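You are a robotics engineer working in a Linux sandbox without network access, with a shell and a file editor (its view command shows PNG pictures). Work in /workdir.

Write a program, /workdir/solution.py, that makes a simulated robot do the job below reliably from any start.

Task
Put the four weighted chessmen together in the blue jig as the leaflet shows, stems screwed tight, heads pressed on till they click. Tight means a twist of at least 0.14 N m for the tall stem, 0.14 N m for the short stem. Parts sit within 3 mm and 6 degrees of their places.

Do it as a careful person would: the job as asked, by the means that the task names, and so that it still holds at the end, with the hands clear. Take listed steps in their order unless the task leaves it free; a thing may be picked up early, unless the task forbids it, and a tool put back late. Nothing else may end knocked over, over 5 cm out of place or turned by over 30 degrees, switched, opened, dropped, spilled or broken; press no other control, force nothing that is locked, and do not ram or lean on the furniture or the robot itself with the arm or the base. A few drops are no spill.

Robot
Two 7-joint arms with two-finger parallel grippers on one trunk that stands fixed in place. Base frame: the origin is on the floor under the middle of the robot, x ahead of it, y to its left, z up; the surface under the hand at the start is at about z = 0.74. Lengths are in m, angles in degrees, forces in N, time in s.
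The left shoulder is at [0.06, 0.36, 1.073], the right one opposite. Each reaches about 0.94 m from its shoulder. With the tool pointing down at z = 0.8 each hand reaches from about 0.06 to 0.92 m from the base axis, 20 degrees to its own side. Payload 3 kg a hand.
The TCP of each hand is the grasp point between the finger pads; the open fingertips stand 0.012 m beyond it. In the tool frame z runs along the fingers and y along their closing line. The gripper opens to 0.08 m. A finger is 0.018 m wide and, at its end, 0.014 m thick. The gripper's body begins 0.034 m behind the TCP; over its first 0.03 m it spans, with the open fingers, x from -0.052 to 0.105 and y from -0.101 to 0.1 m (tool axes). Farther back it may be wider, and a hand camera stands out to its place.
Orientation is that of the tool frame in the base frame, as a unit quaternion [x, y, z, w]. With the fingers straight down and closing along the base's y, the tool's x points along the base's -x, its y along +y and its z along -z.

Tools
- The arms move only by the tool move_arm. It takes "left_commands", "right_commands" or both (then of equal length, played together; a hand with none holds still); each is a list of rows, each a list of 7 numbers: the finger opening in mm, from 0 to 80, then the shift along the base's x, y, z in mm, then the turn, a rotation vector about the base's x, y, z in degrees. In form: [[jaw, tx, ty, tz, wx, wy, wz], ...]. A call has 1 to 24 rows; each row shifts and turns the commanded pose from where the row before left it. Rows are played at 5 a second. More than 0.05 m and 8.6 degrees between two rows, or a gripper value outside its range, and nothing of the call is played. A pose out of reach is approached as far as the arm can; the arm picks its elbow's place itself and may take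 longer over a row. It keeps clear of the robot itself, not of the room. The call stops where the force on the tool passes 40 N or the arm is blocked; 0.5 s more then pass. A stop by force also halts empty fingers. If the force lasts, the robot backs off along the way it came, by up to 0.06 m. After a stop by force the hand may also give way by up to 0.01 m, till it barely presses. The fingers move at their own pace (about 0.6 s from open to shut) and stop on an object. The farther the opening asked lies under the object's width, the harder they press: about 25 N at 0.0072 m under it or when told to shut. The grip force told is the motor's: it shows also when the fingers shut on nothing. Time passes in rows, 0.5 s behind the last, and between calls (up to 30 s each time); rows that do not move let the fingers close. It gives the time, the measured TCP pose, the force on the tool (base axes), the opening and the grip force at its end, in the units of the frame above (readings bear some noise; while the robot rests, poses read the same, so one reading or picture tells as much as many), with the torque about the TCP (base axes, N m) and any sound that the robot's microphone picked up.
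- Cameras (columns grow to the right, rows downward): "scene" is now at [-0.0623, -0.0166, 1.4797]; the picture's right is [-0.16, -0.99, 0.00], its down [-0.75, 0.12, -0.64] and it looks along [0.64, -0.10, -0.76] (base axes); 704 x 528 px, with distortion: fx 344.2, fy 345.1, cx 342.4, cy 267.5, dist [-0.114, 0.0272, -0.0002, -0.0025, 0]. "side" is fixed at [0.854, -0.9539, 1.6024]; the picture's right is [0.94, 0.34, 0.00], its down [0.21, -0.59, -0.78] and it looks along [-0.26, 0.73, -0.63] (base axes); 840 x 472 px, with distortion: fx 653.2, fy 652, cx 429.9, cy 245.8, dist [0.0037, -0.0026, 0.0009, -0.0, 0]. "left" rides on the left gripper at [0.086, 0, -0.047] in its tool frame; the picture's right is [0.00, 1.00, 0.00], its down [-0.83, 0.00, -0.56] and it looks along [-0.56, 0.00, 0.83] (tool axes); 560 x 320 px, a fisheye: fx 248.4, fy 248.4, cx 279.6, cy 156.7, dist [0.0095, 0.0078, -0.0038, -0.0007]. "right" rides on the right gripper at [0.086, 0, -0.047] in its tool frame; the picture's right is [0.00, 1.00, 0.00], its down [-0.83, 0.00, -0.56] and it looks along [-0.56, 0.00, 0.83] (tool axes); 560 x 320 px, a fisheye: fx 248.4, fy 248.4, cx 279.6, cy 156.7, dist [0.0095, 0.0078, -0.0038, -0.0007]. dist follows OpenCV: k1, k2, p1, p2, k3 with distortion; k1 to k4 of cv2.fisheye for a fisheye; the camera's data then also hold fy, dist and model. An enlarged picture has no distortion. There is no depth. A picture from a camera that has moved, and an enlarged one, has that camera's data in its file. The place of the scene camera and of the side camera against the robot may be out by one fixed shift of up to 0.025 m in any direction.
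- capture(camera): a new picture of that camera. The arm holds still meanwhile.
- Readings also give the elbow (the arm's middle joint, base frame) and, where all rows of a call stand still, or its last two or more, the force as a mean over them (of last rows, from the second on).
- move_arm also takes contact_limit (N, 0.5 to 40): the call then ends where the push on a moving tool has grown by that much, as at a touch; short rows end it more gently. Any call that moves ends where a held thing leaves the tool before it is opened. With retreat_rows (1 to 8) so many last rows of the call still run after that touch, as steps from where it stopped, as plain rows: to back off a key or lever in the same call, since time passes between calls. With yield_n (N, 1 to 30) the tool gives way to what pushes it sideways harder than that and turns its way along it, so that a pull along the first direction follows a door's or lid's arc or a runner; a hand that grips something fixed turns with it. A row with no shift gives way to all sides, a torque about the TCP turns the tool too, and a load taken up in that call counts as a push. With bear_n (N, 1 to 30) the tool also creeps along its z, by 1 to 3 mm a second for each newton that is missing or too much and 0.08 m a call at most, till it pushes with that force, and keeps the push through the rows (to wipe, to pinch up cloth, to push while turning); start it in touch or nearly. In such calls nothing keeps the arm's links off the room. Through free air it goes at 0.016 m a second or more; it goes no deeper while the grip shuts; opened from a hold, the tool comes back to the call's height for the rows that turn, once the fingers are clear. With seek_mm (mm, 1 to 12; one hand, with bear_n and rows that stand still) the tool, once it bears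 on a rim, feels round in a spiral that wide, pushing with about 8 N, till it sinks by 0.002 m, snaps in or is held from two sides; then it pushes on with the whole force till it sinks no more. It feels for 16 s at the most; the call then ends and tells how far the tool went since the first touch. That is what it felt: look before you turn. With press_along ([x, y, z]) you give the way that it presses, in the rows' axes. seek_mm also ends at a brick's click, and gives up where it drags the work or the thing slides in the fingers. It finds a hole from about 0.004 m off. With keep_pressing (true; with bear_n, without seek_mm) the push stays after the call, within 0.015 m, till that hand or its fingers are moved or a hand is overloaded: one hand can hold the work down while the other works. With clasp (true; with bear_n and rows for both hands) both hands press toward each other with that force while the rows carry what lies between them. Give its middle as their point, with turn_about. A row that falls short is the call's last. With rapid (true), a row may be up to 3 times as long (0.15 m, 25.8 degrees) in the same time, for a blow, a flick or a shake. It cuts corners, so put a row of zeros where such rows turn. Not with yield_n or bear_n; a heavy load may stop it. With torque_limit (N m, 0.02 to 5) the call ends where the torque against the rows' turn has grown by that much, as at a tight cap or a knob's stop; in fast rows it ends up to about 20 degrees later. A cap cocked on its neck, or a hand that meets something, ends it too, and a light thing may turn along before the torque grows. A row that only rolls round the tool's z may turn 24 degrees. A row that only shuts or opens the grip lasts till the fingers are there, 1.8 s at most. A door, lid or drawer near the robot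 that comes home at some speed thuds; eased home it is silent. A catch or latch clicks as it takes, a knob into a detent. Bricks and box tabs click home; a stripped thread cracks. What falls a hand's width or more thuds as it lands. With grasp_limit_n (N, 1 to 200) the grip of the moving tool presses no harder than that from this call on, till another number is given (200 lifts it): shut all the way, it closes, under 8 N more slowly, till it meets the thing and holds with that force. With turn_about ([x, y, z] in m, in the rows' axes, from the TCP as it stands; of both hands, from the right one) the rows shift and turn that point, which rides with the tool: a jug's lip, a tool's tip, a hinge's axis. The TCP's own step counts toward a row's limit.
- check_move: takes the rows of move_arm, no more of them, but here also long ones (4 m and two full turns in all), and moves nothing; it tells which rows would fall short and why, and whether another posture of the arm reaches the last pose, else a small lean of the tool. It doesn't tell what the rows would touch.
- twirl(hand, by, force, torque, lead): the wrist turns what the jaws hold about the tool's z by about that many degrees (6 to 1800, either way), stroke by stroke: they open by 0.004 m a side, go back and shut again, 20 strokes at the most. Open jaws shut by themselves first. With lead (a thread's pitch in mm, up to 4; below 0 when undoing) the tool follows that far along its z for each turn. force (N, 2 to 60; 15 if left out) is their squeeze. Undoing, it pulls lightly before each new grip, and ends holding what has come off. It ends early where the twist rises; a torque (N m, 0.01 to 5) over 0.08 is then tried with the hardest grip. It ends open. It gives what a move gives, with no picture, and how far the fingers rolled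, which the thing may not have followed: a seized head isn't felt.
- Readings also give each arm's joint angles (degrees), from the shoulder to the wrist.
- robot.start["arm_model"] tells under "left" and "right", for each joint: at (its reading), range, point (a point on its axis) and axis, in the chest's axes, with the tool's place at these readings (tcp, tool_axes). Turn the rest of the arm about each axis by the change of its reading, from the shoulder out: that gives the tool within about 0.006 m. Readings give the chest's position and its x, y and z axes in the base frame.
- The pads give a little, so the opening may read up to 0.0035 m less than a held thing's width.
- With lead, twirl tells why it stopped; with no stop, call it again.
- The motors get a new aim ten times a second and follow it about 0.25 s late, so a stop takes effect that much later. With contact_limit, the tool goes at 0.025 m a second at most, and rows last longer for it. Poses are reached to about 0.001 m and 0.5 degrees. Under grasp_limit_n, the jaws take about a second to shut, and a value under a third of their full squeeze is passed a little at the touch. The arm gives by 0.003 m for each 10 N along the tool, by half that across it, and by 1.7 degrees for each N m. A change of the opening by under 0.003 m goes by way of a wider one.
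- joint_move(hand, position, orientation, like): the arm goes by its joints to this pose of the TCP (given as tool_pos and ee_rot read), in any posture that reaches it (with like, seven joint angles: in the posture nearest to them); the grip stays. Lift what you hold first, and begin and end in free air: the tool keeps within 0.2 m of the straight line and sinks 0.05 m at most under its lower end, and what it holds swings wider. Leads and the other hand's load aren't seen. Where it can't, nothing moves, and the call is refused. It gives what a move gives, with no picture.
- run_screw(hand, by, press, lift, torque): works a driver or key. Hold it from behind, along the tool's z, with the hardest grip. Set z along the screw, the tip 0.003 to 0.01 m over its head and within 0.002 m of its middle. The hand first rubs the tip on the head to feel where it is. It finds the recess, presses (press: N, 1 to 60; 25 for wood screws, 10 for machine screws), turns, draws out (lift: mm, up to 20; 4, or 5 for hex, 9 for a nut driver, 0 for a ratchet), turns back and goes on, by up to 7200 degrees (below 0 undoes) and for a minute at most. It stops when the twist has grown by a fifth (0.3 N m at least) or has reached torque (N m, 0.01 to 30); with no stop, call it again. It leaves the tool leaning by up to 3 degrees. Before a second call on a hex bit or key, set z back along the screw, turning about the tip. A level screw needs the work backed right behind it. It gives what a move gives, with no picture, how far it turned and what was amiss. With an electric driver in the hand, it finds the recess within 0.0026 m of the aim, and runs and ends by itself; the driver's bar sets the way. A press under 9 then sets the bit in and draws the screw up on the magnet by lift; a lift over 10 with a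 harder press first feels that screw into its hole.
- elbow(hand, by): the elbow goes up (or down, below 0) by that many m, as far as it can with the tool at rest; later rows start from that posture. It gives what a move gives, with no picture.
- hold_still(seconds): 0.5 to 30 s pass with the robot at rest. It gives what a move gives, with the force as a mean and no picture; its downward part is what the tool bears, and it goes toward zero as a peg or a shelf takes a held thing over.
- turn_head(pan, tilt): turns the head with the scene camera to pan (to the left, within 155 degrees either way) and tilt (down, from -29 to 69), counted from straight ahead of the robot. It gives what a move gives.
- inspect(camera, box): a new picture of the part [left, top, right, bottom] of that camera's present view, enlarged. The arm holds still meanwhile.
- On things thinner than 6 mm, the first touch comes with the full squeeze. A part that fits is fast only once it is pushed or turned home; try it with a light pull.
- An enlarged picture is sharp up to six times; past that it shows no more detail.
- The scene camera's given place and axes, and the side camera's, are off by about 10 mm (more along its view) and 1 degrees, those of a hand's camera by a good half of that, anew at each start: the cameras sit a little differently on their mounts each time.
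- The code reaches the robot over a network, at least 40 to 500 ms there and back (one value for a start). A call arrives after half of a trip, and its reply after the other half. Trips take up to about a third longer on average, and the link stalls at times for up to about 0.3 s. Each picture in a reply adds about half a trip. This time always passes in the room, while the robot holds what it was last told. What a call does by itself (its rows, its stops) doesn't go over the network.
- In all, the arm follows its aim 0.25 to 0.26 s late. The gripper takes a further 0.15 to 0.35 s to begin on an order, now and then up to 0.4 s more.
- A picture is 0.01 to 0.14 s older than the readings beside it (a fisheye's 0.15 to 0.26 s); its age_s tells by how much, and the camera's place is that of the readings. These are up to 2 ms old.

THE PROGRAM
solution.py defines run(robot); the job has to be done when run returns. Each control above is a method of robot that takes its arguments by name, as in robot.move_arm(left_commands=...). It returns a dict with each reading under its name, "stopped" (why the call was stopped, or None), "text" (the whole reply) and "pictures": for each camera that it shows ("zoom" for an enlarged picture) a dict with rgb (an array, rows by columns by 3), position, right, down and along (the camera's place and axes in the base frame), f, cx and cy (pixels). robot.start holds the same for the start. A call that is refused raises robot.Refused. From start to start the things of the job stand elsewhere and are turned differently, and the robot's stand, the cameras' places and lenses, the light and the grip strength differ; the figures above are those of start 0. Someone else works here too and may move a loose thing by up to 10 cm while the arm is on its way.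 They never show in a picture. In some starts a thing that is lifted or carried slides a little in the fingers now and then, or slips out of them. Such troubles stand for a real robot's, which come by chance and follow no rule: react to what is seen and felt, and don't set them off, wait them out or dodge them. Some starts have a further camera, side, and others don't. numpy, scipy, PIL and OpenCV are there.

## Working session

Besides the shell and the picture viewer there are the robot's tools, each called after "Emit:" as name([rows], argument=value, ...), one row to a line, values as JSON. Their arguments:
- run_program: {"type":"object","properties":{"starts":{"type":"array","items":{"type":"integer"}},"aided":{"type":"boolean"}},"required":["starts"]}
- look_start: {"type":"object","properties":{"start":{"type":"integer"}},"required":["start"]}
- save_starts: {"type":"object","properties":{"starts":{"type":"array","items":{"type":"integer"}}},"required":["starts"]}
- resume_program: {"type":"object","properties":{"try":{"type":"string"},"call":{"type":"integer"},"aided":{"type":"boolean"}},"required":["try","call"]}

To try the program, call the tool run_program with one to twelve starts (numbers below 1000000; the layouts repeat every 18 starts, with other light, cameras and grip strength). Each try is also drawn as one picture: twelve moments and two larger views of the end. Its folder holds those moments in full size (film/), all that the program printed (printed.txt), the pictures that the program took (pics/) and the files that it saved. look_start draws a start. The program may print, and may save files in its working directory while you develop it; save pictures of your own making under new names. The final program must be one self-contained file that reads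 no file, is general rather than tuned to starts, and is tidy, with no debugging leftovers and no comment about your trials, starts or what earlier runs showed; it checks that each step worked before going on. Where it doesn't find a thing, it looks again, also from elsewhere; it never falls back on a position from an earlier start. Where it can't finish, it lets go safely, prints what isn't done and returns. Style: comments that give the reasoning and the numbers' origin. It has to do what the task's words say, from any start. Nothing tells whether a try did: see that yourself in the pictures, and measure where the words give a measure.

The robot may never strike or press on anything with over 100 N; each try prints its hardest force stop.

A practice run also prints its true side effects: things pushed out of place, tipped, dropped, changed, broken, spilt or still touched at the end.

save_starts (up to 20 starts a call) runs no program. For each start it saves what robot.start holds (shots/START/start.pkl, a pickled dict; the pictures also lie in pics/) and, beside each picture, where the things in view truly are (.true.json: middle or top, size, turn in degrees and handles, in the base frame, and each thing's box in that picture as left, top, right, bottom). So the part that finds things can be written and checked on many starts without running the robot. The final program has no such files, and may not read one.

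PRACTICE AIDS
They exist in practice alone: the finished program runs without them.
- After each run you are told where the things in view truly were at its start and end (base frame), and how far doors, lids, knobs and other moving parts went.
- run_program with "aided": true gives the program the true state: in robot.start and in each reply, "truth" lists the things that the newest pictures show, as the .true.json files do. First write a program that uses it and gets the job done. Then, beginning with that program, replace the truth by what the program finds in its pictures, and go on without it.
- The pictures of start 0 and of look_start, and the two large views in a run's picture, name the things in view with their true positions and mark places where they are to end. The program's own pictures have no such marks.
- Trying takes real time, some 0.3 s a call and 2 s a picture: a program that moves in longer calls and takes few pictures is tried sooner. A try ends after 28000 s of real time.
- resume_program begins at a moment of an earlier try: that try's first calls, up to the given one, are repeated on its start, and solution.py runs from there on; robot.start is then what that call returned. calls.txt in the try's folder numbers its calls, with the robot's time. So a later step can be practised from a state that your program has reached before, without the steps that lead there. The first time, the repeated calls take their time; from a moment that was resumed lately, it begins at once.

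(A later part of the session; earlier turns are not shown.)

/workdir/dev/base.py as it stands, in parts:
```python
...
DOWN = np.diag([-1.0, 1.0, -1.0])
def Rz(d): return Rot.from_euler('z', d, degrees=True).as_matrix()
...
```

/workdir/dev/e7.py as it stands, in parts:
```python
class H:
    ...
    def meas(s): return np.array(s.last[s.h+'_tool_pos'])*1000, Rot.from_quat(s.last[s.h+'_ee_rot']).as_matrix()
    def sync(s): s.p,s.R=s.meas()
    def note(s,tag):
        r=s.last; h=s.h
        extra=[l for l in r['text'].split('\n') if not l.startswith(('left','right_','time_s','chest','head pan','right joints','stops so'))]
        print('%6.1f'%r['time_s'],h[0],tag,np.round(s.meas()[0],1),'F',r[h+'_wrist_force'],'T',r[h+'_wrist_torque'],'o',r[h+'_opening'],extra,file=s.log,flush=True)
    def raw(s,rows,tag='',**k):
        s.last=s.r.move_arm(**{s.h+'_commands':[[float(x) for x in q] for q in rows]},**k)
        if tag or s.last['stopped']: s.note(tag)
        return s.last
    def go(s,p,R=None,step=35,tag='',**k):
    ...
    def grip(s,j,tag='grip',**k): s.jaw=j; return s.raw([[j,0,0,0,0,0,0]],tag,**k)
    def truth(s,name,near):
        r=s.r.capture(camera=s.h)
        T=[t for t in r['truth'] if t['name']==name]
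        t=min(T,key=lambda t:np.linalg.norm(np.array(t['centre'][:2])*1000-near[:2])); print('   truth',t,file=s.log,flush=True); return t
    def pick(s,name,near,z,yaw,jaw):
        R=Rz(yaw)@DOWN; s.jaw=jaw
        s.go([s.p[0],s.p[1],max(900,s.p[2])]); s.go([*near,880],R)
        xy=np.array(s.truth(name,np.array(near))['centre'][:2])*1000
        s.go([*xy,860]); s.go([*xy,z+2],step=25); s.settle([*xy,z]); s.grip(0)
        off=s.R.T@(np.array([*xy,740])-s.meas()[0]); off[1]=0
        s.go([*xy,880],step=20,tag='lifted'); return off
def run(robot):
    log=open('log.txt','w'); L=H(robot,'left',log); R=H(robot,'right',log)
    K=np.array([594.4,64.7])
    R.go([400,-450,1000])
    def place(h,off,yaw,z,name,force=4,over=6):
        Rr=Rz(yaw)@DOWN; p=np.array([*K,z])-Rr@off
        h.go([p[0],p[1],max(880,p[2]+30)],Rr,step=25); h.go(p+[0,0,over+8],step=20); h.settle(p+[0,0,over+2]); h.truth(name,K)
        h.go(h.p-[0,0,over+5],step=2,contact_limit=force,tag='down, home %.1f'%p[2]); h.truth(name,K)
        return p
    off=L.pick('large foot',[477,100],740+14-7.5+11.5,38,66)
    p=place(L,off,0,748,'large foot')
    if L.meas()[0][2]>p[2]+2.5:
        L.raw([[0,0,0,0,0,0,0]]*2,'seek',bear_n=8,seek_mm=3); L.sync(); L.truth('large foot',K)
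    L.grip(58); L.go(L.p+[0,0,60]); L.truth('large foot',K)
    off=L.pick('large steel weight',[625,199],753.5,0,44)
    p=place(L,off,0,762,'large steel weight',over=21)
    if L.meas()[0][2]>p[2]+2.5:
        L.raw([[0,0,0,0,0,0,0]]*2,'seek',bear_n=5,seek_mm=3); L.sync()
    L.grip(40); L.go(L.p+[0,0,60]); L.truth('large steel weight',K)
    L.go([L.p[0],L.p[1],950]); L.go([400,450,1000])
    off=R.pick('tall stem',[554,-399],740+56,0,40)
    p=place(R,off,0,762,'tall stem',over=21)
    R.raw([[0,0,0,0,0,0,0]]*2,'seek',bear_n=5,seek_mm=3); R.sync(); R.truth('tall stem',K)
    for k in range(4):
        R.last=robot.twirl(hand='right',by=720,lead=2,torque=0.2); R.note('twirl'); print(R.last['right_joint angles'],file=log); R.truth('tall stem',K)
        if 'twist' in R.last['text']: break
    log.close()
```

```bash
cd /workdir && python3 - <<'EOF'
s=open('dev/e7.py').read()
s=s.replace("p=place(L,off,0,748,'large foot')","p=place(L,off,30,748,'large foot')")
s=s.replace("""    R.raw([[0,0,0,0,0,0,0]]*2,'seek',bear_n=5,seek_mm=3); R.sync(); R.truth('tall stem',K)
""","""    R.raw([[0,0,0,0,0,0,0]]*6,'bear',bear_n=5); R.sync(); R.truth('tall stem',K)
    # turn by rows while bearing
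    R.raw([[0,0,0,0,0,0,-20]]*6,'bear turn',bear_n=5); R.sync(); R.truth('tall stem',K); print(R.last['text'],file=log)
""")
s=s.replace("""        if 'twist' in R.last['text']: break
""","""        if 'twist' in R.last['text']: break
    R.sync(); R.jaw=40; R.go(R.p+[0,0,80]); R.go([400,-450,1000],DOWN)
    L.sync()
    L.jaw=44; L.go([647,96,900]); t=L.truth('king head',np.array([647,96]))
    off=L.pick('king head',np.array(t['centre'][:2])*1000,740+24,t['yaw']-180,44)
    p=place(L,off,90,835,'king head',over=9)
    for k in range(14):
        L.go(L.p-[0,0,1],tag='press')
        if 'click' in L.last['text'] or L.last['left_wrist_force'][2]>33: break
    L.truth('king head',K)
    L.raw([[0,0,0,0,0,0,0]]*4,'still')
    L.go(L.meas()[0]); L.note('relax')
    L.go(L.p,Rz(10)@L.R,tag='turn'); L.truth('king head',K)
    for k in range(5): L.go(L.p+[0,0,0.7],tag='pull')
    L.truth('king head',K)
    L.grip(44); L.go(L.p+[0,0,70]); L.truth('king head',K)
""")
open('dev/e7.py','w').write(s)
EOF
cat dev/base.py dev/e7.py > solution.py
```

```text
(no output)
```

Emit:
run_program(starts=[0], aided=true)

```text
start 0: the program ran to its end; ended at 233 s after 123 calls; force stops 1, the hardest at 47 N; side effects: none; picture: runs/010_start0/film.png
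truly, at the start (base frame, m): large foot middle [0.477, 0.1, 0.757], turned 38.0 degrees; large steel weight middle [0.625, 0.199, 0.745], turned -172.0 degrees; large foot middle [0.692, 0.275, 0.757], turned 27.0 degrees; large steel weight middle [0.697, 0.173, 0.745], turned 80.0 degrees; small foot middle [0.784, 0.235, 0.757], turned -167.0 degrees; small steel weight middle [0.595, 0.141, 0.745], turned -55.0 degrees; small foot middle [0.466, 0.226, 0.757], turned -72.0 degrees; small steel weight middle [0.765, -0.211, 0.745], turned 21.0 degrees; tall stem middle [0.554, -0.399, 0.78], turned -5.0 degrees; king head middle [0.647, 0.096, 0.763], turned 158.0 degrees; tall stem middle [0.511, -0.102, 0.78], turned -32.0 degrees; queen head middle [0.774, -0.087, 0.756], turned 155.0 degrees; short stem middle [0.501, -0.233, 0.77], turned -164.0 degrees; bishop head middle [0.509, -0.02, 0.756], turned -118.0 degrees; short stem middle [0.736, -0.322, 0.77], turned 158.0 degrees; rook head middle [0.666, -0.201, 0.754], turned -84.0 degrees
truly, at the end (base frame, m): large foot middle [0.594, 0.065, 0.765], turned 30.0 degrees; large steel weight middle [0.594, 0.065, 0.767], turned -175.0 degrees; large foot middle [0.692, 0.275, 0.757], turned 27.0 degrees; large steel weight middle [0.697, 0.173, 0.745], turned 80.0 degrees; small foot middle [0.784, 0.235, 0.757], turned -167.0 degrees; small steel weight middle [0.595, 0.141, 0.745], turned -55.0 degrees; small foot middle [0.466, 0.226, 0.757], turned -72.0 degrees; small steel weight middle [0.765, -0.211, 0.745], turned 21.0 degrees; tall stem middle [0.594, 0.065, 0.802], turned -54.0 degrees; king head middle [0.594, 0.064, 0.857], turned -82.0 degrees; tall stem middle [0.511, -0.102, 0.78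], turned -32.0 degrees; queen head middle [0.774, -0.087, 0.756], turned 155.0 degrees; short stem middle [0.501, -0.233, 0.77], turned -164.0 degrees; bishop head middle [0.509, -0.02, 0.756], turned -118.0 degrees; short stem middle [0.736, -0.322, 0.77], turned 158.0 degrees; rook head middle [0.666, -0.201, 0.754], turned -84.0 degrees
```

```bash
cd /workdir; grep -v '^left\|^right_\|^chest\|^head\|^time' runs/010_start0/log.txt | sed "s/'size': \[[^]]*\], //; s/, 'box.*//; s/the commanded pose now lies on the row's line, as far along as the tool got//; s/the force on the tool changed by as much as was asked/contact/; s/'name': //; s/'centre': //; s/'foot_top_z': //" | cut -c1-260
```

```text
   truth {'large foot', [0.477, 0.1, 0.757], 'yaw': 38.0, 'tilt': 0, [0.74, 0.774]}
   8.9 l settled 1 err [-0.1 -0.1 -1.4] [477.1 100.1 759.4] F [0.2, -0.1, -0.5] T [0.0, 0.0, 0.01] o 0.0663 []
  10.7 l grip [477.1 100.1 759.4] F [-0.4, 0.0, -0.5] T [-0.03, 0.0, 0.01] o 0.0454 []
  12.7 l lifted [477.  100.3 881.4] F [0.3, 0.7, -0.5] T [0.05, 0.06, 0.0] o 0.0454 []
  21.1 l settled 5 err [-0.3  0.4  0.1] [594.8  64.4 775.4] F [-0.3, -0.9, -0.2] T [0.01, 0.0, 0.01] o 0.0454 []
   truth {'large foot', [0.595, 0.064, 0.773], 'yaw': 30.0, 'tilt': 0, [0.756, 0.79]}
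  22.8 l down, home 767.4 [594.1  64.1 771.4] F [-0.8, -0.4, -0.3] T [-0.02, 0.01, 0.03] o 0.0454 ["stopped in row 4 (left hand): contact; "]
   truth {'large foot', [0.595, 0.064, 0.769], 'yaw': 30.0, 'tilt': 0, [0.752, 0.786]}
  30.0 l seek [593.9  63.7 767.4] F [-0.7, 0.3, 1.1] T [-0.03, 0.0, -0.02] o 0.0454 ['the left tool went since the first touch: [-0.0005, -0.0004, 0.0002]', 'stopped in row 2 (left hand): it sank and bears again, or is held from two sides; the commanded pose i
   truth {'large foot', [0.594, 0.064, 0.765], 'yaw': 31.0, 'tilt': 0, [0.748, 0.782]}
  31.5 l grip [593.9  63.7 767.4] F [-0.2, -0.2, 0.3] T [-0.02, 0.02, 0.0] o 0.0581 []
   truth {'large foot', [0.594, 0.064, 0.765], 'yaw': 31.0, 'tilt': 0, [0.748, 0.782]}
   truth {'large steel weight', [0.625, 0.199, 0.745], 'yaw': -172.0, 'tilt': 0, [0.74, 0.75]}
  39.2 l settled 1 err [ 0.1 -0.2 -1.9] [624.9 199.2 755.4] F [-0.2, -1.2, 0.4] T [0.02, -0.04, 0.0] o 0.0443 []
  40.9 l grip [625.6 199.1 755. ] F [-0.3, -0.8, 0.2] T [0.02, -0.02, 0.03] o 0.027 []
  43.0 l lifted [623.8 200.2 879.4] F [0.0, 0.0, -0.1] T [-0.02, 0.0, 0.0] o 0.027 []
  47.1 l settled 1 err [ 0.2  0.  -2. ] [594.8  64.7 802. ] F [-0.3, -0.1, -0.5] T [-0.02, -0.01, 0.0] o 0.027 []
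   truth {'large steel weight', [0.594, 0.065, 0.792], 'yaw': -172.0, 'tilt': 0, [0.787, 0.797]}
  50.8 l down, home 777.0 [594.6  64.4 777. ] F [-0.1, -0.2, 0.0] T [-0.01, 0.02, 0.03] o 0.027 ["stopped in row 13 (left hand): contact; "]
   truth {'large steel weight', [0.594, 0.064, 0.767], 'yaw': -172.0, 'tilt': 0, [0.762, 0.772]}
  52.6 l grip [594.6  64.4 777. ] F [0.5, 0.0, -0.5] T [-0.04, 0.0, 0.03] o 0.0402 []
   truth {'large steel weight', [0.594, 0.064, 0.767], 'yaw': -172.0, 'tilt': 0, [0.762, 0.772]}
   truth {'tall stem', [0.554, -0.399, 0.78], 'yaw': -5.0, 'tilt': 0, [0.74, 0.821]}
  69.2 r settled 5 err [-0.5  0.9 -0.2] [ 553.5 -398.6  796.1] F [0.7, 0.2, 0.8] T [-0.01, -0.03, 0.0] o 0.04 []
  70.5 r grip [ 553.7 -398.7  795.7] F [-0.5, 0.2, 0.1] T [-0.01, 0.03, -0.02] o 0.0143 []
  72.1 r lifted [ 554.2 -398.4  881.9] F [0.2, -0.5, 0.7] T [-0.02, -0.01, 0.04] o 0.0143 []
  82.7 r settled 5 err [-0.2 -0.4 -0.1] [594.3  65.1 840.8] F [-0.3, -0.4, -0.6] T [0.01, -0.03, 0.0] o 0.0143 []
   truth {'tall stem', [0.595, 0.065, 0.822], 'yaw': 0.0, 'tilt': 0, [0.781, 0.863]}
  85.3 r down, home 817.7 [593.8  64.8 827.5] F [0.2, -0.3, 0.6] T [-0.06, 0.0, 0.0] o 0.0143 ["stopped in row 9 (right hand): contact; "]
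   truth {'tall stem', [0.594, 0.065, 0.809], 'yaw': 0.0, 'tilt': 0, [0.768, 0.849]}
  87.4 r bear [594.   64.8 827.3] F [-1.5, -0.8, 3.8] T [-0.08, 0.08, -0.02] o 0.0143 []
   truth {'tall stem', [0.594, 0.065, 0.809], 'yaw': 0.0, 'tilt': 0, [0.768, 0.849]}
  89.8 r bear turn [589.4  67.2 822.3] F [5.7, -1.9, 0.0] T [-0.05, -0.34, 0.07] o 0.0149 ['right hand out of reach, approached as far as the arm can: row 6 (row 6: joint 7 at its end (1 is at the shoulder); short by 0.0 m and 6.0 degrees)', 'stopped in row 6 
   truth {'tall stem', [0.59, 0.065, 0.81], 'yaw': -99.0, 'tilt': 4, [0.769, 0.852]}
right hand out of reach, approached as far as the arm can: row 6 (row 6: joint 7 at its end (1 is at the shoulder); short by 0.0 m and 6.0 degrees)
right joints allow a turn about the tool's z of: [0.0, -360.0]
stops so far: 1, the hardest at 47 N
stopped in row 6 (right hand): the force on the tool passed its limit at 47 N (the readings are from after the stop); the commanded pose is now the measured one
 148.1 r twirl [594.5  63.6 819.2] F [-0.2, -0.6, 0.0] T [0.0, 0.01, -0.02] o 0.0244 ['fingers rolled: 720.0', 'strokes: 6']
[25.7, 43.8, 14.5, 93.5, -13.2, 45.9, -34.8]
   truth {'tall stem', [0.594, 0.064, 0.804], 'yaw': -99.0, 'tilt': 0, [0.764, 0.845]}
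 184.2 r twirl [596.1  64.4 818.1] F [-0.5, 0.1, 0.2] T [-0.03, 0.0, 0.01] o 0.0243 ['fingers rolled: 345.0', 'strokes: 5', 'stopped: the twist at the wrist rose to the torque asked for']
[22.6, 45.0, 18.4, 92.5, -17.3, 47.1, -43.7]
   truth {'tall stem', [0.594, 0.064, 0.802], 'yaw': -54.0, 'tilt': 0, [0.762, 0.843]}
   truth {'king head', [0.647, 0.096, 0.763], 'yaw': 158.0, 'tilt': 0, [0.74, 0.786]}
   truth {'king head', [0.647, 0.096, 0.763], 'yaw': 158.0, 'tilt': 0, [0.74, 0.786]}
 199.4 l settled 2 err [ 0.2  0.  -1.6] [646.8  96.  765.6] F [3.0, 0.8, 3.3] T [-0.07, 0.0, 0.05] o 0.0437 []
 200.6 l grip [645.6  94.  765.4] F [-0.2, -1.1, 2.7] T [-0.07, 0.02, 0.02] o 0.0244 []
 202.5 l lifted [648.2  95.6 880. ] F [0.7, -0.2, -0.5] T [0.0, 0.01, 0.02] o 0.0244 []
 207.6 l settled 1 err [-0.   0.1 -1.5] [594.4  64.1 872.9] F [-0.2, -0.1, 0.0] T [0.01, -0.01, 0.03] o 0.0244 []
   truth {'king head', [0.594, 0.065, 0.87], 'yaw': -91.0, 'tilt': 0, [0.847, 0.893]}
 209.8 l down, home 860.4 [594.7  63.7 864.9] F [1.3, -1.0, -0.9] T [-0.03, 0.02, 0.0] o 0.0244 ["stopped in row 7 (left hand): contact; "]
   truth {'king head', [0.595, 0.065, 0.862], 'yaw': -91.0, 'tilt': 0, [0.839, 0.886]}
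 210.9 l press [594.7  63.6 864.6] F [-0.7, -0.2, 1.1] T [0.03, -0.01, 0.01] o 0.0244 []
 211.7 l press [594.6  63.6 864.5] F [-0.3, 0.1, 2.6] T [0.01, -0.03, 0.0] o 0.0244 []
 212.6 l press [594.9  63.9 864.5] F [-0.3, 0.0, 4.5] T [-0.01, 0.02, -0.04] o 0.0244 []
 213.4 l press [595.3  63.2 863.7] F [-1.5, 0.8, 7.7] T [0.04, 0.04, -0.02] o 0.0244 []
 214.3 l press [595.3  63.1 863.6] F [-1.3, 1.1, 7.5] T [0.0, 0.0, 0.0] o 0.0244 []
 215.1 l press [594.9  63.6 863.1] F [-2.0, -0.7, 8.4] T [-0.01, 0.03, -0.03] o 0.0244 []
 216.0 l press [595.3  63.6 862.9] F [-1.8, 0.0, 10.7] T [0.01, 0.08, 0.02] o 0.0244 []
 216.8 l press [594.8  63.9 860.8] F [-0.5, -0.6, 7.8] T [-0.02, -0.01, 0.0] o 0.0244 []
 217.7 l press [595.   63.5 859.8] F [-1.5, 0.5, 7.7] T [0.03, 0.03, -0.01] o 0.0244 ['heard: snap']
 218.5 l press [595.2  63.8 859.7] F [-1.6, 0.0, 7.5] T [0.0, 0.04, -0.01] o 0.0244 []
 219.4 l press [595.3  63.6 858.8] F [-1.9, -0.8, 10.1] T [0.04, 0.06, 0.0] o 0.0244 []
 220.2 l press [595.5  63.5 858.8] F [-3.2, 0.3, 11.6] T [0.0, 0.09, 0.02] o 0.0244 []
 221.1 l press [595.8  63.4 858.8] F [-3.7, -0.5, 13.1] T [0.04, 0.11, 0.01] o 0.0244 []
 221.9 l press [595.4  63.4 858.7] F [-2.7, 1.0, 14.8] T [0.02, 0.1, 0.02] o 0.0244 []
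   truth {'king head', [0.595, 0.065, 0.857], 'yaw': -91.0, 'tilt': 0, [0.834, 0.88]}
 223.6 l still [595.4  63.3 858.7] F [-3.5, 0.2, 15.3] T [0.06, 0.1, 0.01] o 0.0244 []
 224.4 l relax [595.4  63.8 858.9] F [-1.4, -1.1, 3.2] T [-0.04, 0.04, 0.01] o 0.0244 []
 225.5 l turn [595.   64.4 859.4] F [-0.7, -0.7, 0.9] T [0.02, -0.01, -0.04] o 0.0244 []
   truth {'king head', [0.595, 0.065, 0.857], 'yaw': -80.0, 'tilt': 0, [0.834, 0.88]}
 226.6 l pull [594.9  64.3 859.4] F [-0.4, -0.3, -0.3] T [-0.02, 0.06, -0.02] o 0.0244 []
 227.4 l pull [594.8  64.4 859.8] F [-0.6, -1.1, -1.3] T [-0.06, 0.02, 0.0] o 0.0244 []
 228.3 l pull [594.9  64.8 860.6] F [0.1, 0.3, 0.0] T [-0.05, -0.01, 0.0] o 0.0244 []
 229.1 l pull [594.6  64.  861.2] F [-0.3, -0.5, -0.7] T [0.04, 0.01, 0.02] o 0.0244 []
 230.0 l pull [595.8  63.7 861.9] F [0.8, 0.3, -0.4] T [-0.02, -0.03, 0.01] o 0.0244 []
   truth {'king head', [0.596, 0.065, 0.86], 'yaw': -80.0, 'tilt': 0, [0.837, 0.883]}
 231.8 l grip [595.9  63.7 863. ] F [-0.7, 0.9, -0.8] T [0.05, -0.01, 0.0] o 0.0444 []
   truth {'king head', [0.594, 0.064, 0.857], 'yaw': -82.0, 'tilt': 1, [0.834, 0.88]}
```

```bash
cd /workdir && grep -n twirl runs/010_start0/calls.txt; python3 - <<'EOF'
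s=open('dev/e7.py').read()
s=s[:s.index('def run(robot)')]
open('dev/hand_old.py','w').write(s)
EOF
cat > dev/e8.py <<'EOF'
def run(robot):
    log=open('log.txt','w'); R=H(robot,'right',log); K=np.array([594.4,64.7])
    R.note('start')
    R.grip(0); R.truth('tall stem',K)
    R.raw([[0,0,0,0,0,0,0]]*6,'still')
    for k in range(6):
        R.raw([[0,0,0,0,0,0,-3]]+[[0,0,0,0,0,0,0]]*5,'turn'); R.truth('tall stem',K)
        if R.last['right_wrist_torque'][2]>0.22: break
    R.grip(24); R.sync()
    for tq in (0.2,0.25,0.3,0.35,0.4,0.5,0.6,0.8):
        R.last=robot.twirl(hand='right',by=120,lead=2,torque=tq); R.note('twirl %.2f'%tq); R.truth('tall stem',K)
        if 'crack' in R.last['text']: break
    log.close()
EOF
cat dev/base.py dev/hand_old.py dev/e8.py > solution.py
cat > dev/showlog.sh <<'EOF'
grep -v '^left\|^right_\|^chest\|^head\|^time' $1 | sed "s/'size': \[[^]]*\], //; s/, 'box.*//; s/the commanded pose now lies on the row's line, as far along as the tool got//; s/the force on the tool changed by as much as was asked/contact/; s/'name': //; s/'centre': //; s/'foot_top_z': //" | cut -c1-260
EOF
```

```text
73:73 148.1 s twirl
75:75 184.2 s twirl
```

Emit:
resume_program(try="010_start0", call=76, aided=true)

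```text
start 0: the program ran to its end; ended at 366 s after 32 calls; force stops 1, the hardest at 40 N; side effects: none; picture: runs/011_start0/film.png
truly, at the start (base frame, m): large foot middle [0.477, 0.1, 0.757], turned 38.0 degrees; large steel weight middle [0.625, 0.199, 0.745], turned -172.0 degrees; large foot middle [0.692, 0.275, 0.757], turned 27.0 degrees; large steel weight middle [0.697, 0.173, 0.745], turned 80.0 degrees; small foot middle [0.784, 0.235, 0.757], turned -167.0 degrees; small steel weight middle [0.595, 0.141, 0.745], turned -55.0 degrees; small foot middle [0.466, 0.226, 0.757], turned -72.0 degrees; small steel weight middle [0.765, -0.211, 0.745], turned 21.0 degrees; tall stem middle [0.554, -0.399, 0.78], turned -5.0 degrees; king head middle [0.647, 0.096, 0.763], turned 158.0 degrees; tall stem middle [0.511, -0.102, 0.78], turned -32.0 degrees; queen head middle [0.774, -0.087, 0.756], turned 155.0 degrees; short stem middle [0.501, -0.233, 0.77], turned -164.0 degrees; bishop head middle [0.509, -0.02, 0.756], turned -118.0 degrees; short stem middle [0.736, -0.322, 0.77], turned 158.0 degrees; rook head middle [0.666, -0.201, 0.754], turned -84.0 degrees
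truly, at the end (base frame, m): large foot middle [0.594, 0.064, 0.765], turned 29.0 degrees; large steel weight middle [0.594, 0.064, 0.767], turned -173.0 degrees; large foot middle [0.692, 0.275, 0.757], turned 27.0 degrees; large steel weight middle [0.697, 0.173, 0.745], turned 80.0 degrees; small foot middle [0.784, 0.235, 0.757], turned -167.0 degrees; small steel weight middle [0.595, 0.141, 0.745], turned -55.0 degrees; small foot middle [0.466, 0.226, 0.757], turned -72.0 degrees; small steel weight middle [0.765, -0.211, 0.745], turned 21.0 degrees; tall stem middle [0.594, 0.064, 0.802], turned -56.0 degrees; king head middle [0.647, 0.096, 0.763], turned 158.0 degrees; tall stem middle [0.511, -0.102, 0.78], turned -32.0 degrees; queen head middle [0.774, -0.087, 0.756], turned 155.0 degrees; short stem middle [0.501, -0.233, 0.77], turned -164.0 degrees; bishop head middle [0.509, -0.02, 0.756], turned -118.0 degrees; short stem middle [0.736, -0.322, 0.77], turned 158.0 degrees; rook head middle [0.666, -0.201, 0.754], turned -84.0 degrees
```

```bash
cd /workdir; sh dev/showlog.sh runs/011_start0/log.txt
```

```text
 173.3 r start [595.4  62.8 820.4] F [-0.1, 0.5, 0.0] T [0.04, -0.03, 0.0] o 0.0242 ['taken']
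 174.7 r grip [595.4  62.8 820.4] F [0.3, 0.8, 0.6] T [-0.01, -0.02, 0.0] o 0.0142 []
   truth {'tall stem', [0.594, 0.064, 0.802], 'yaw': -56.0, 'tilt': 0, [0.762, 0.843]}
 176.8 r still [595.4  62.8 820.4] F [-0.1, 0.2, -0.3] T [-0.01, 0.0, -0.01] o 0.0142 []
 178.6 r turn [595.3  62.8 820.4] F [0.3, -1.4, 0.2] T [-0.01, 0.0, 0.21] o 0.0142 []
   truth {'tall stem', [0.594, 0.065, 0.802], 'yaw': -57.0, 'tilt': 0, [0.762, 0.843]}
 180.7 r turn [595.2  62.8 820.5] F [-0.6, 0.7, 0.1] T [0.01, 0.01, 0.18] o 0.0143 []
   truth {'tall stem', [0.594, 0.065, 0.802], 'yaw': -57.0, 'tilt': 0, [0.762, 0.843]}
 182.8 r turn [595.5  62.6 820.6] F [0.3, -1.5, 0.1] T [-0.01, -0.05, 0.15] o 0.0143 []
   truth {'tall stem', [0.594, 0.065, 0.802], 'yaw': -57.0, 'tilt': 1, [0.762, 0.843]}
 184.8 r turn [595.2  62.7 820.6] F [-0.4, 0.2, -0.5] T [0.03, 0.04, 0.14] o 0.0144 []
   truth {'tall stem', [0.594, 0.065, 0.802], 'yaw': -57.0, 'tilt': 1, [0.762, 0.843]}
 186.9 r turn [595.4  62.9 820.7] F [-1.0, -2.8, 0.3] T [-0.09, 0.05, 0.1] o 0.0144 []
   truth {'tall stem', [0.594, 0.065, 0.803], 'yaw': -57.0, 'tilt': 1, [0.762, 0.843]}
 189.0 r turn [595.1  63.2 820.7] F [-0.7, 0.4, -0.4] T [0.0, 0.0, 0.07] o 0.0143 []
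   truth {'tall stem', [0.594, 0.065, 0.803], 'yaw': -57.0, 'tilt': 1, [0.762, 0.843]}
 190.4 r grip [595.1  63.1 820.7] F [0.0, 0.9, 0.3] T [0.0, 0.0, -0.01] o 0.0238 []
 213.5 r twirl 0.20 [594.9  62.4 820.9] F [0.5, -0.4, 0.2] T [0.01, -0.06, 0.01] o 0.0239 ['fingers rolled: 120.0', 'strokes: 2']
   truth {'tall stem', [0.594, 0.064, 0.802], 'yaw': -55.0, 'tilt': 0, [0.762, 0.843]}
 235.7 r twirl 0.25 [595.9  61.1 820.4] F [-0.9, -0.5, 0.3] T [-0.02, -0.01, 0.04] o 0.0244 ['fingers rolled: 120.0', 'strokes: 2']
   truth {'tall stem', [0.594, 0.064, 0.802], 'yaw': -56.0, 'tilt': 0, [0.762, 0.843]}
 258.4 r twirl 0.30 [596.   61.1 820.5] F [0.0, 0.9, -0.3] T [-0.01, -0.01, 0.0] o 0.0244 ['fingers rolled: 120.0', 'strokes: 2']
   truth {'tall stem', [0.594, 0.064, 0.802], 'yaw': -56.0, 'tilt': 0, [0.762, 0.843]}
 280.6 r twirl 0.35 [596.1  61.2 820.7] F [-0.2, 0.3, 0.7] T [0.02, 0.0, -0.02] o 0.0244 ['fingers rolled: 120.0', 'strokes: 2']
   truth {'tall stem', [0.594, 0.064, 0.802], 'yaw': -55.0, 'tilt': 0, [0.762, 0.843]}
 301.6 r twirl 0.40 [596.9  61.7 820.8] F [0.2, -0.6, -0.4] T [-0.02, 0.0, 0.01] o 0.0244 ['fingers rolled: 120.0', 'strokes: 2']
   truth {'tall stem', [0.594, 0.064, 0.802], 'yaw': -56.0, 'tilt': 0, [0.762, 0.843]}
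 322.6 r twirl 0.50 [596.6  61.6 820.4] F [-0.5, -0.7, -0.6] T [-0.01, -0.01, -0.04] o 0.0243 ['fingers rolled: 120.0', 'strokes: 2']
   truth {'tall stem', [0.594, 0.064, 0.802], 'yaw': -56.0, 'tilt': 0, [0.762, 0.843]}
 343.5 r twirl 0.60 [597.   62.1 820.5] F [0.3, -0.5, 0.3] T [0.01, -0.05, 0.02] o 0.0247 ['fingers rolled: 120.0', 'strokes: 2']
   truth {'tall stem', [0.594, 0.064, 0.802], 'yaw': -56.0, 'tilt': 0, [0.762, 0.843]}
 365.6 r twirl 0.80 [595.6  62.5 820.5] F [-0.6, -0.1, 0.3] T [0.0, 0.01, -0.02] o 0.0247 ['fingers rolled: 120.0', 'strokes: 2']
   truth {'tall stem', [0.594, 0.064, 0.802], 'yaw': -56.0, 'tilt': 0, [0.762, 0.843]}
```

```bash
cd /workdir && ls -la . dev runs shots/0 && cat dev/base.py dev/hand_old.py
```

```text
.:
total 52
drwxr-xr-x  7 agent agent 4096 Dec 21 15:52 .
drwxr-xr-x 22 root  root  4096 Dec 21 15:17 ..
drwxr-xr-x  2 agent agent 4096 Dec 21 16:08 dev
drwxr-xr-x  2 agent agent 4096 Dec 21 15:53 pics
drwxr-xr-x 14 agent agent 4096 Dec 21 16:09 runs
drwxr-xr-x 20 agent agent 4096 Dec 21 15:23 shots
-rw-r--r--  1 agent agent 4972 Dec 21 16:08 solution.py
drwxr-xr-x  3 agent agent 4096 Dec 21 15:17 start0
-rw-r--r--  1 agent agent  697 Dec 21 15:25 tools_montage.py
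-rw-r--r--  1 agent agent  762 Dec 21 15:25 tools_stats.py
-rw-r--r--  1 agent agent  324 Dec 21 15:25 tools_stats2.py

dev:
total 76
drwxr-xr-x 2 agent agent 4096 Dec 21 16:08 .
drwxr-xr-x 7 agent agent 4096 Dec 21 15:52 ..
-rw-r--r-- 1 agent agent 2106 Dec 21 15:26 base.py
-rw-r--r-- 1 agent agent 1195 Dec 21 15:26 e1.py
-rw-r--r-- 1 agent agent 1342 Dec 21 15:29 e2.py
-rw-r--r-- 1 agent agent  936 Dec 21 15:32 e3.py
-rw-r--r-- 1 agent agent 2763 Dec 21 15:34 e4.py
-rw-r--r-- 1 agent agent  805 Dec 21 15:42 e5.py
-rw-r--r-- 1 agent agent 2372 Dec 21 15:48 e6.py
-rw-r--r-- 1 agent agent 4676 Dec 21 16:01 e7.py
-rw-r--r-- 1 agent agent  604 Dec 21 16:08 e8.py
-rw-r--r-- 1 agent agent 2262 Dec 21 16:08 hand_old.py
-rw-r--r-- 1 agent agent 4194 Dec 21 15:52 jigfit.py
-rw-r--r-- 1 agent agent  184 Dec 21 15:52 k008.npy
-rw-r--r-- 1 agent agent  727 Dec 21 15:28 mont.py
-rw-r--r-- 1 agent agent 2265 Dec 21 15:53 rect.py
-rw-r--r-- 1 agent agent  307 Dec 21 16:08 showlog.sh

runs:
total 56
drwxr-xr-x 14 agent agent 4096 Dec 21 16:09 .
drwxr-xr-x  7 agent agent 4096 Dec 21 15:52 ..
drwxr-xr-x  4 agent agent 4096 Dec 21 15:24 002_start0
drwxr-xr-x  4 agent agent 4096 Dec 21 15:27 003_start0
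drwxr-xr-x  4 agent agent 4096 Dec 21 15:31 004_start0
drwxr-xr-x  4 agent agent 4096 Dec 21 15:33 005_start0
drwxr-xr-x  4 agent agent 4096 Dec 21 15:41 006_start0
drwxr-xr-x  4 agent agent 4096 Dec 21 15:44 007_start0
drwxr-xr-x  4 agent agent 4096 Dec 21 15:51 008_start0
drwxr-xr-x  4 agent agent 4096 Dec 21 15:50 008_start1
drwxr-xr-x  4 agent agent 4096 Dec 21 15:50 008_start2
drwxr-xr-x  4 agent agent 4096 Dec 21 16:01 009_start0
drwxr-xr-x  4 agent agent 4096 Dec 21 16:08 010_start0
drwxr-xr-x  4 agent agent 4096 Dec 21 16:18 011_start0

shots/0:
total 3320
drwxr-xr-x  3 agent agent    4096 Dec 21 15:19 .
drwxr-xr-x 20 agent agent    4096 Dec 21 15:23 ..
drwxr-xr-x  2 agent agent    4096 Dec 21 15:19 pics
-rw-r--r--  1 agent agent 3385318 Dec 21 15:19 start.pkl
import math, pickle
import numpy as np
import cv2
from scipy.spatial.transform import Rotation as Rot

DOWN = np.diag([-1.0, 1.0, -1.0])
def Rz(d): return Rot.from_euler('z', d, degrees=True).as_matrix()
def Ry(d): return Rot.from_euler('y', d, degrees=True).as_matrix()
def Rx(d): return Rot.from_euler('x', d, degrees=True).as_matrix()

class Bot:
    def __init__(s, robot):
        s.r = robot; s.last = robot.start
        s.jaw = {h: robot.start[h+'_opening']*1000 for h in ('left','right')}
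    def pose(s, h):
        return np.array(s.last[h+'_tool_pos']), Rot.from_quat(s.last[h+'_ee_rot']).as_matrix()
    def call(s, name, **k):
        r = getattr(s.r, name)(**k)
        if 'left_tool_pos' in r: s.last = r
        return r
    def rows(s, h, p, R, jaw=None, step=0.04, ang=8.0):
        p0, R0 = s.pose(h)
        if jaw is not None: s.jaw[h] = jaw
        d = np.array(p) - p0
        w = Rot.from_matrix(R @ R0.T).as_rotvec(degrees=True)
        n = max(1, math.ceil(np.linalg.norm(d)/step), math.ceil(np.linalg.norm(w)/ang))
        return [[min(80,s.jaw[h]), *(d*1000/n), *(w/n)]]*n
    def go(s, h, p, R=None, jaw=None, step=0.04, **k):
        if R is None: R = s.pose(h)[1]
        rows = s.rows(h, p, R, jaw, step)
        for i in range(0, len(rows), 24):
            r = s.call('move_arm', **{h+'_commands': [[float(x) for x in q] for q in rows[i:i+24]]}, **k)
            if r['stopped']: print('STOPPED', r['stopped']); break
        return r

def project(cam, P):
    P = np.atleast_2d(P) - np.array(cam['position'])
    X = P @ np.array([cam['right'], cam['down'], cam['along']]).T
    x, y = X[:,0]/X[:,2], X[:,1]/X[:,2]
    m = cam.get('model')
    if m == 'fisheye':
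        r = np.hypot(x,y)+1e-12; t = np.arctan(r); k = cam['dist']
        td = t*(1+k[0]*t**2+k[1]*t**4+k[2]*t**6+k[3]*t**8)
        x, y = x*td/r, y*td/r
    elif m == 'radial':
        k1,k2,p1,p2,k3 = cam['dist']; r2 = x*x+y*y; g = 1+k1*r2+k2*r2**2+k3*r2**3
        x, y = x*g+2*p1*x*y+p2*(r2+2*x*x), y*g+p1*(r2+2*y*y)+2*p2*x*y
    return np.c_[cam['f']*x+cam['cx'], cam.get('fy',cam['f'])*y+cam['cy']]
class H:
    def __init__(s,robot,h,log):
        s.r=robot; s.h=h; s.log=log; s.last=robot.start; s.jaw=min(80,robot.start[h+'_opening']*1000); s.sync()
    def meas(s): return np.array(s.last[s.h+'_tool_pos'])*1000, Rot.from_quat(s.last[s.h+'_ee_rot']).as_matrix()
    def sync(s): s.p,s.R=s.meas()
    def note(s,tag):
        r=s.last; h=s.h
        extra=[l for l in r['text'].split('\n') if not l.startswith(('left','right_','time_s','chest','head pan','right joints','stops so'))]
        print('%6.1f'%r['time_s'],h[0],tag,np.round(s.meas()[0],1),'F',r[h+'_wrist_force'],'T',r[h+'_wrist_torque'],'o',r[h+'_opening'],extra,file=s.log,flush=True)
    def raw(s,rows,tag='',**k):
        s.last=s.r.move_arm(**{s.h+'_commands':[[float(x) for x in q] for q in rows]},**k)
        if tag or s.last['stopped']: s.note(tag)
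        return s.last
    def go(s,p,R=None,step=35,tag='',**k):
        R=s.R if R is None else R; p=np.array(p,float)
        d=p-s.p; w=Rot.from_matrix(R@s.R.T).as_rotvec(degrees=True)
        n=max(1,math.ceil(np.linalg.norm(d)/step),math.ceil(np.linalg.norm(w)/8.4))
        rows=[[s.jaw,*(d/n),*(w/n)]]*n
        for i in range(0,n,24):
            r=s.raw(rows[i:i+24],tag,**k)
            if r['stopped']: s.sync(); return r
        s.p,s.R=p,R
        return r
    def settle(s,p,tol=0.35):
        for k in range(6):
            e=np.array(p)-s.meas()[0]
            if np.linalg.norm(e[:2])<tol: break
            s.go(s.p+0.7*e)
        s.note('settled %d err %s'%(k,np.round(e,1)))
    def grip(s,j,tag='grip',**k): s.jaw=j; return s.raw([[j,0,0,0,0,0,0]],tag,**k)
    def truth(s,name,near):
        r=s.r.capture(camera=s.h)
        T=[t for t in r['truth'] if t['name']==name]
        t=min(T,key=lambda t:np.linalg.norm(np.array(t['centre'][:2])*1000-near[:2])); print('   truth',t,file=s.log,flush=True); return t
    def pick(s,name,near,z,yaw,jaw):
        R=Rz(yaw)@DOWN; s.jaw=jaw
        s.go([s.p[0],s.p[1],max(900,s.p[2])]); s.go([*near,880],R)
        xy=np.array(s.truth(name,np.array(near))['centre'][:2])*1000
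        s.go([*xy,860]); s.go([*xy,z+2],step=25); s.settle([*xy,z]); s.grip(0)
        off=s.R.T@(np.array([*xy,740])-s.meas()[0]); off[1]=0
        s.go([*xy,880],step=20,tag='lifted'); return off
```

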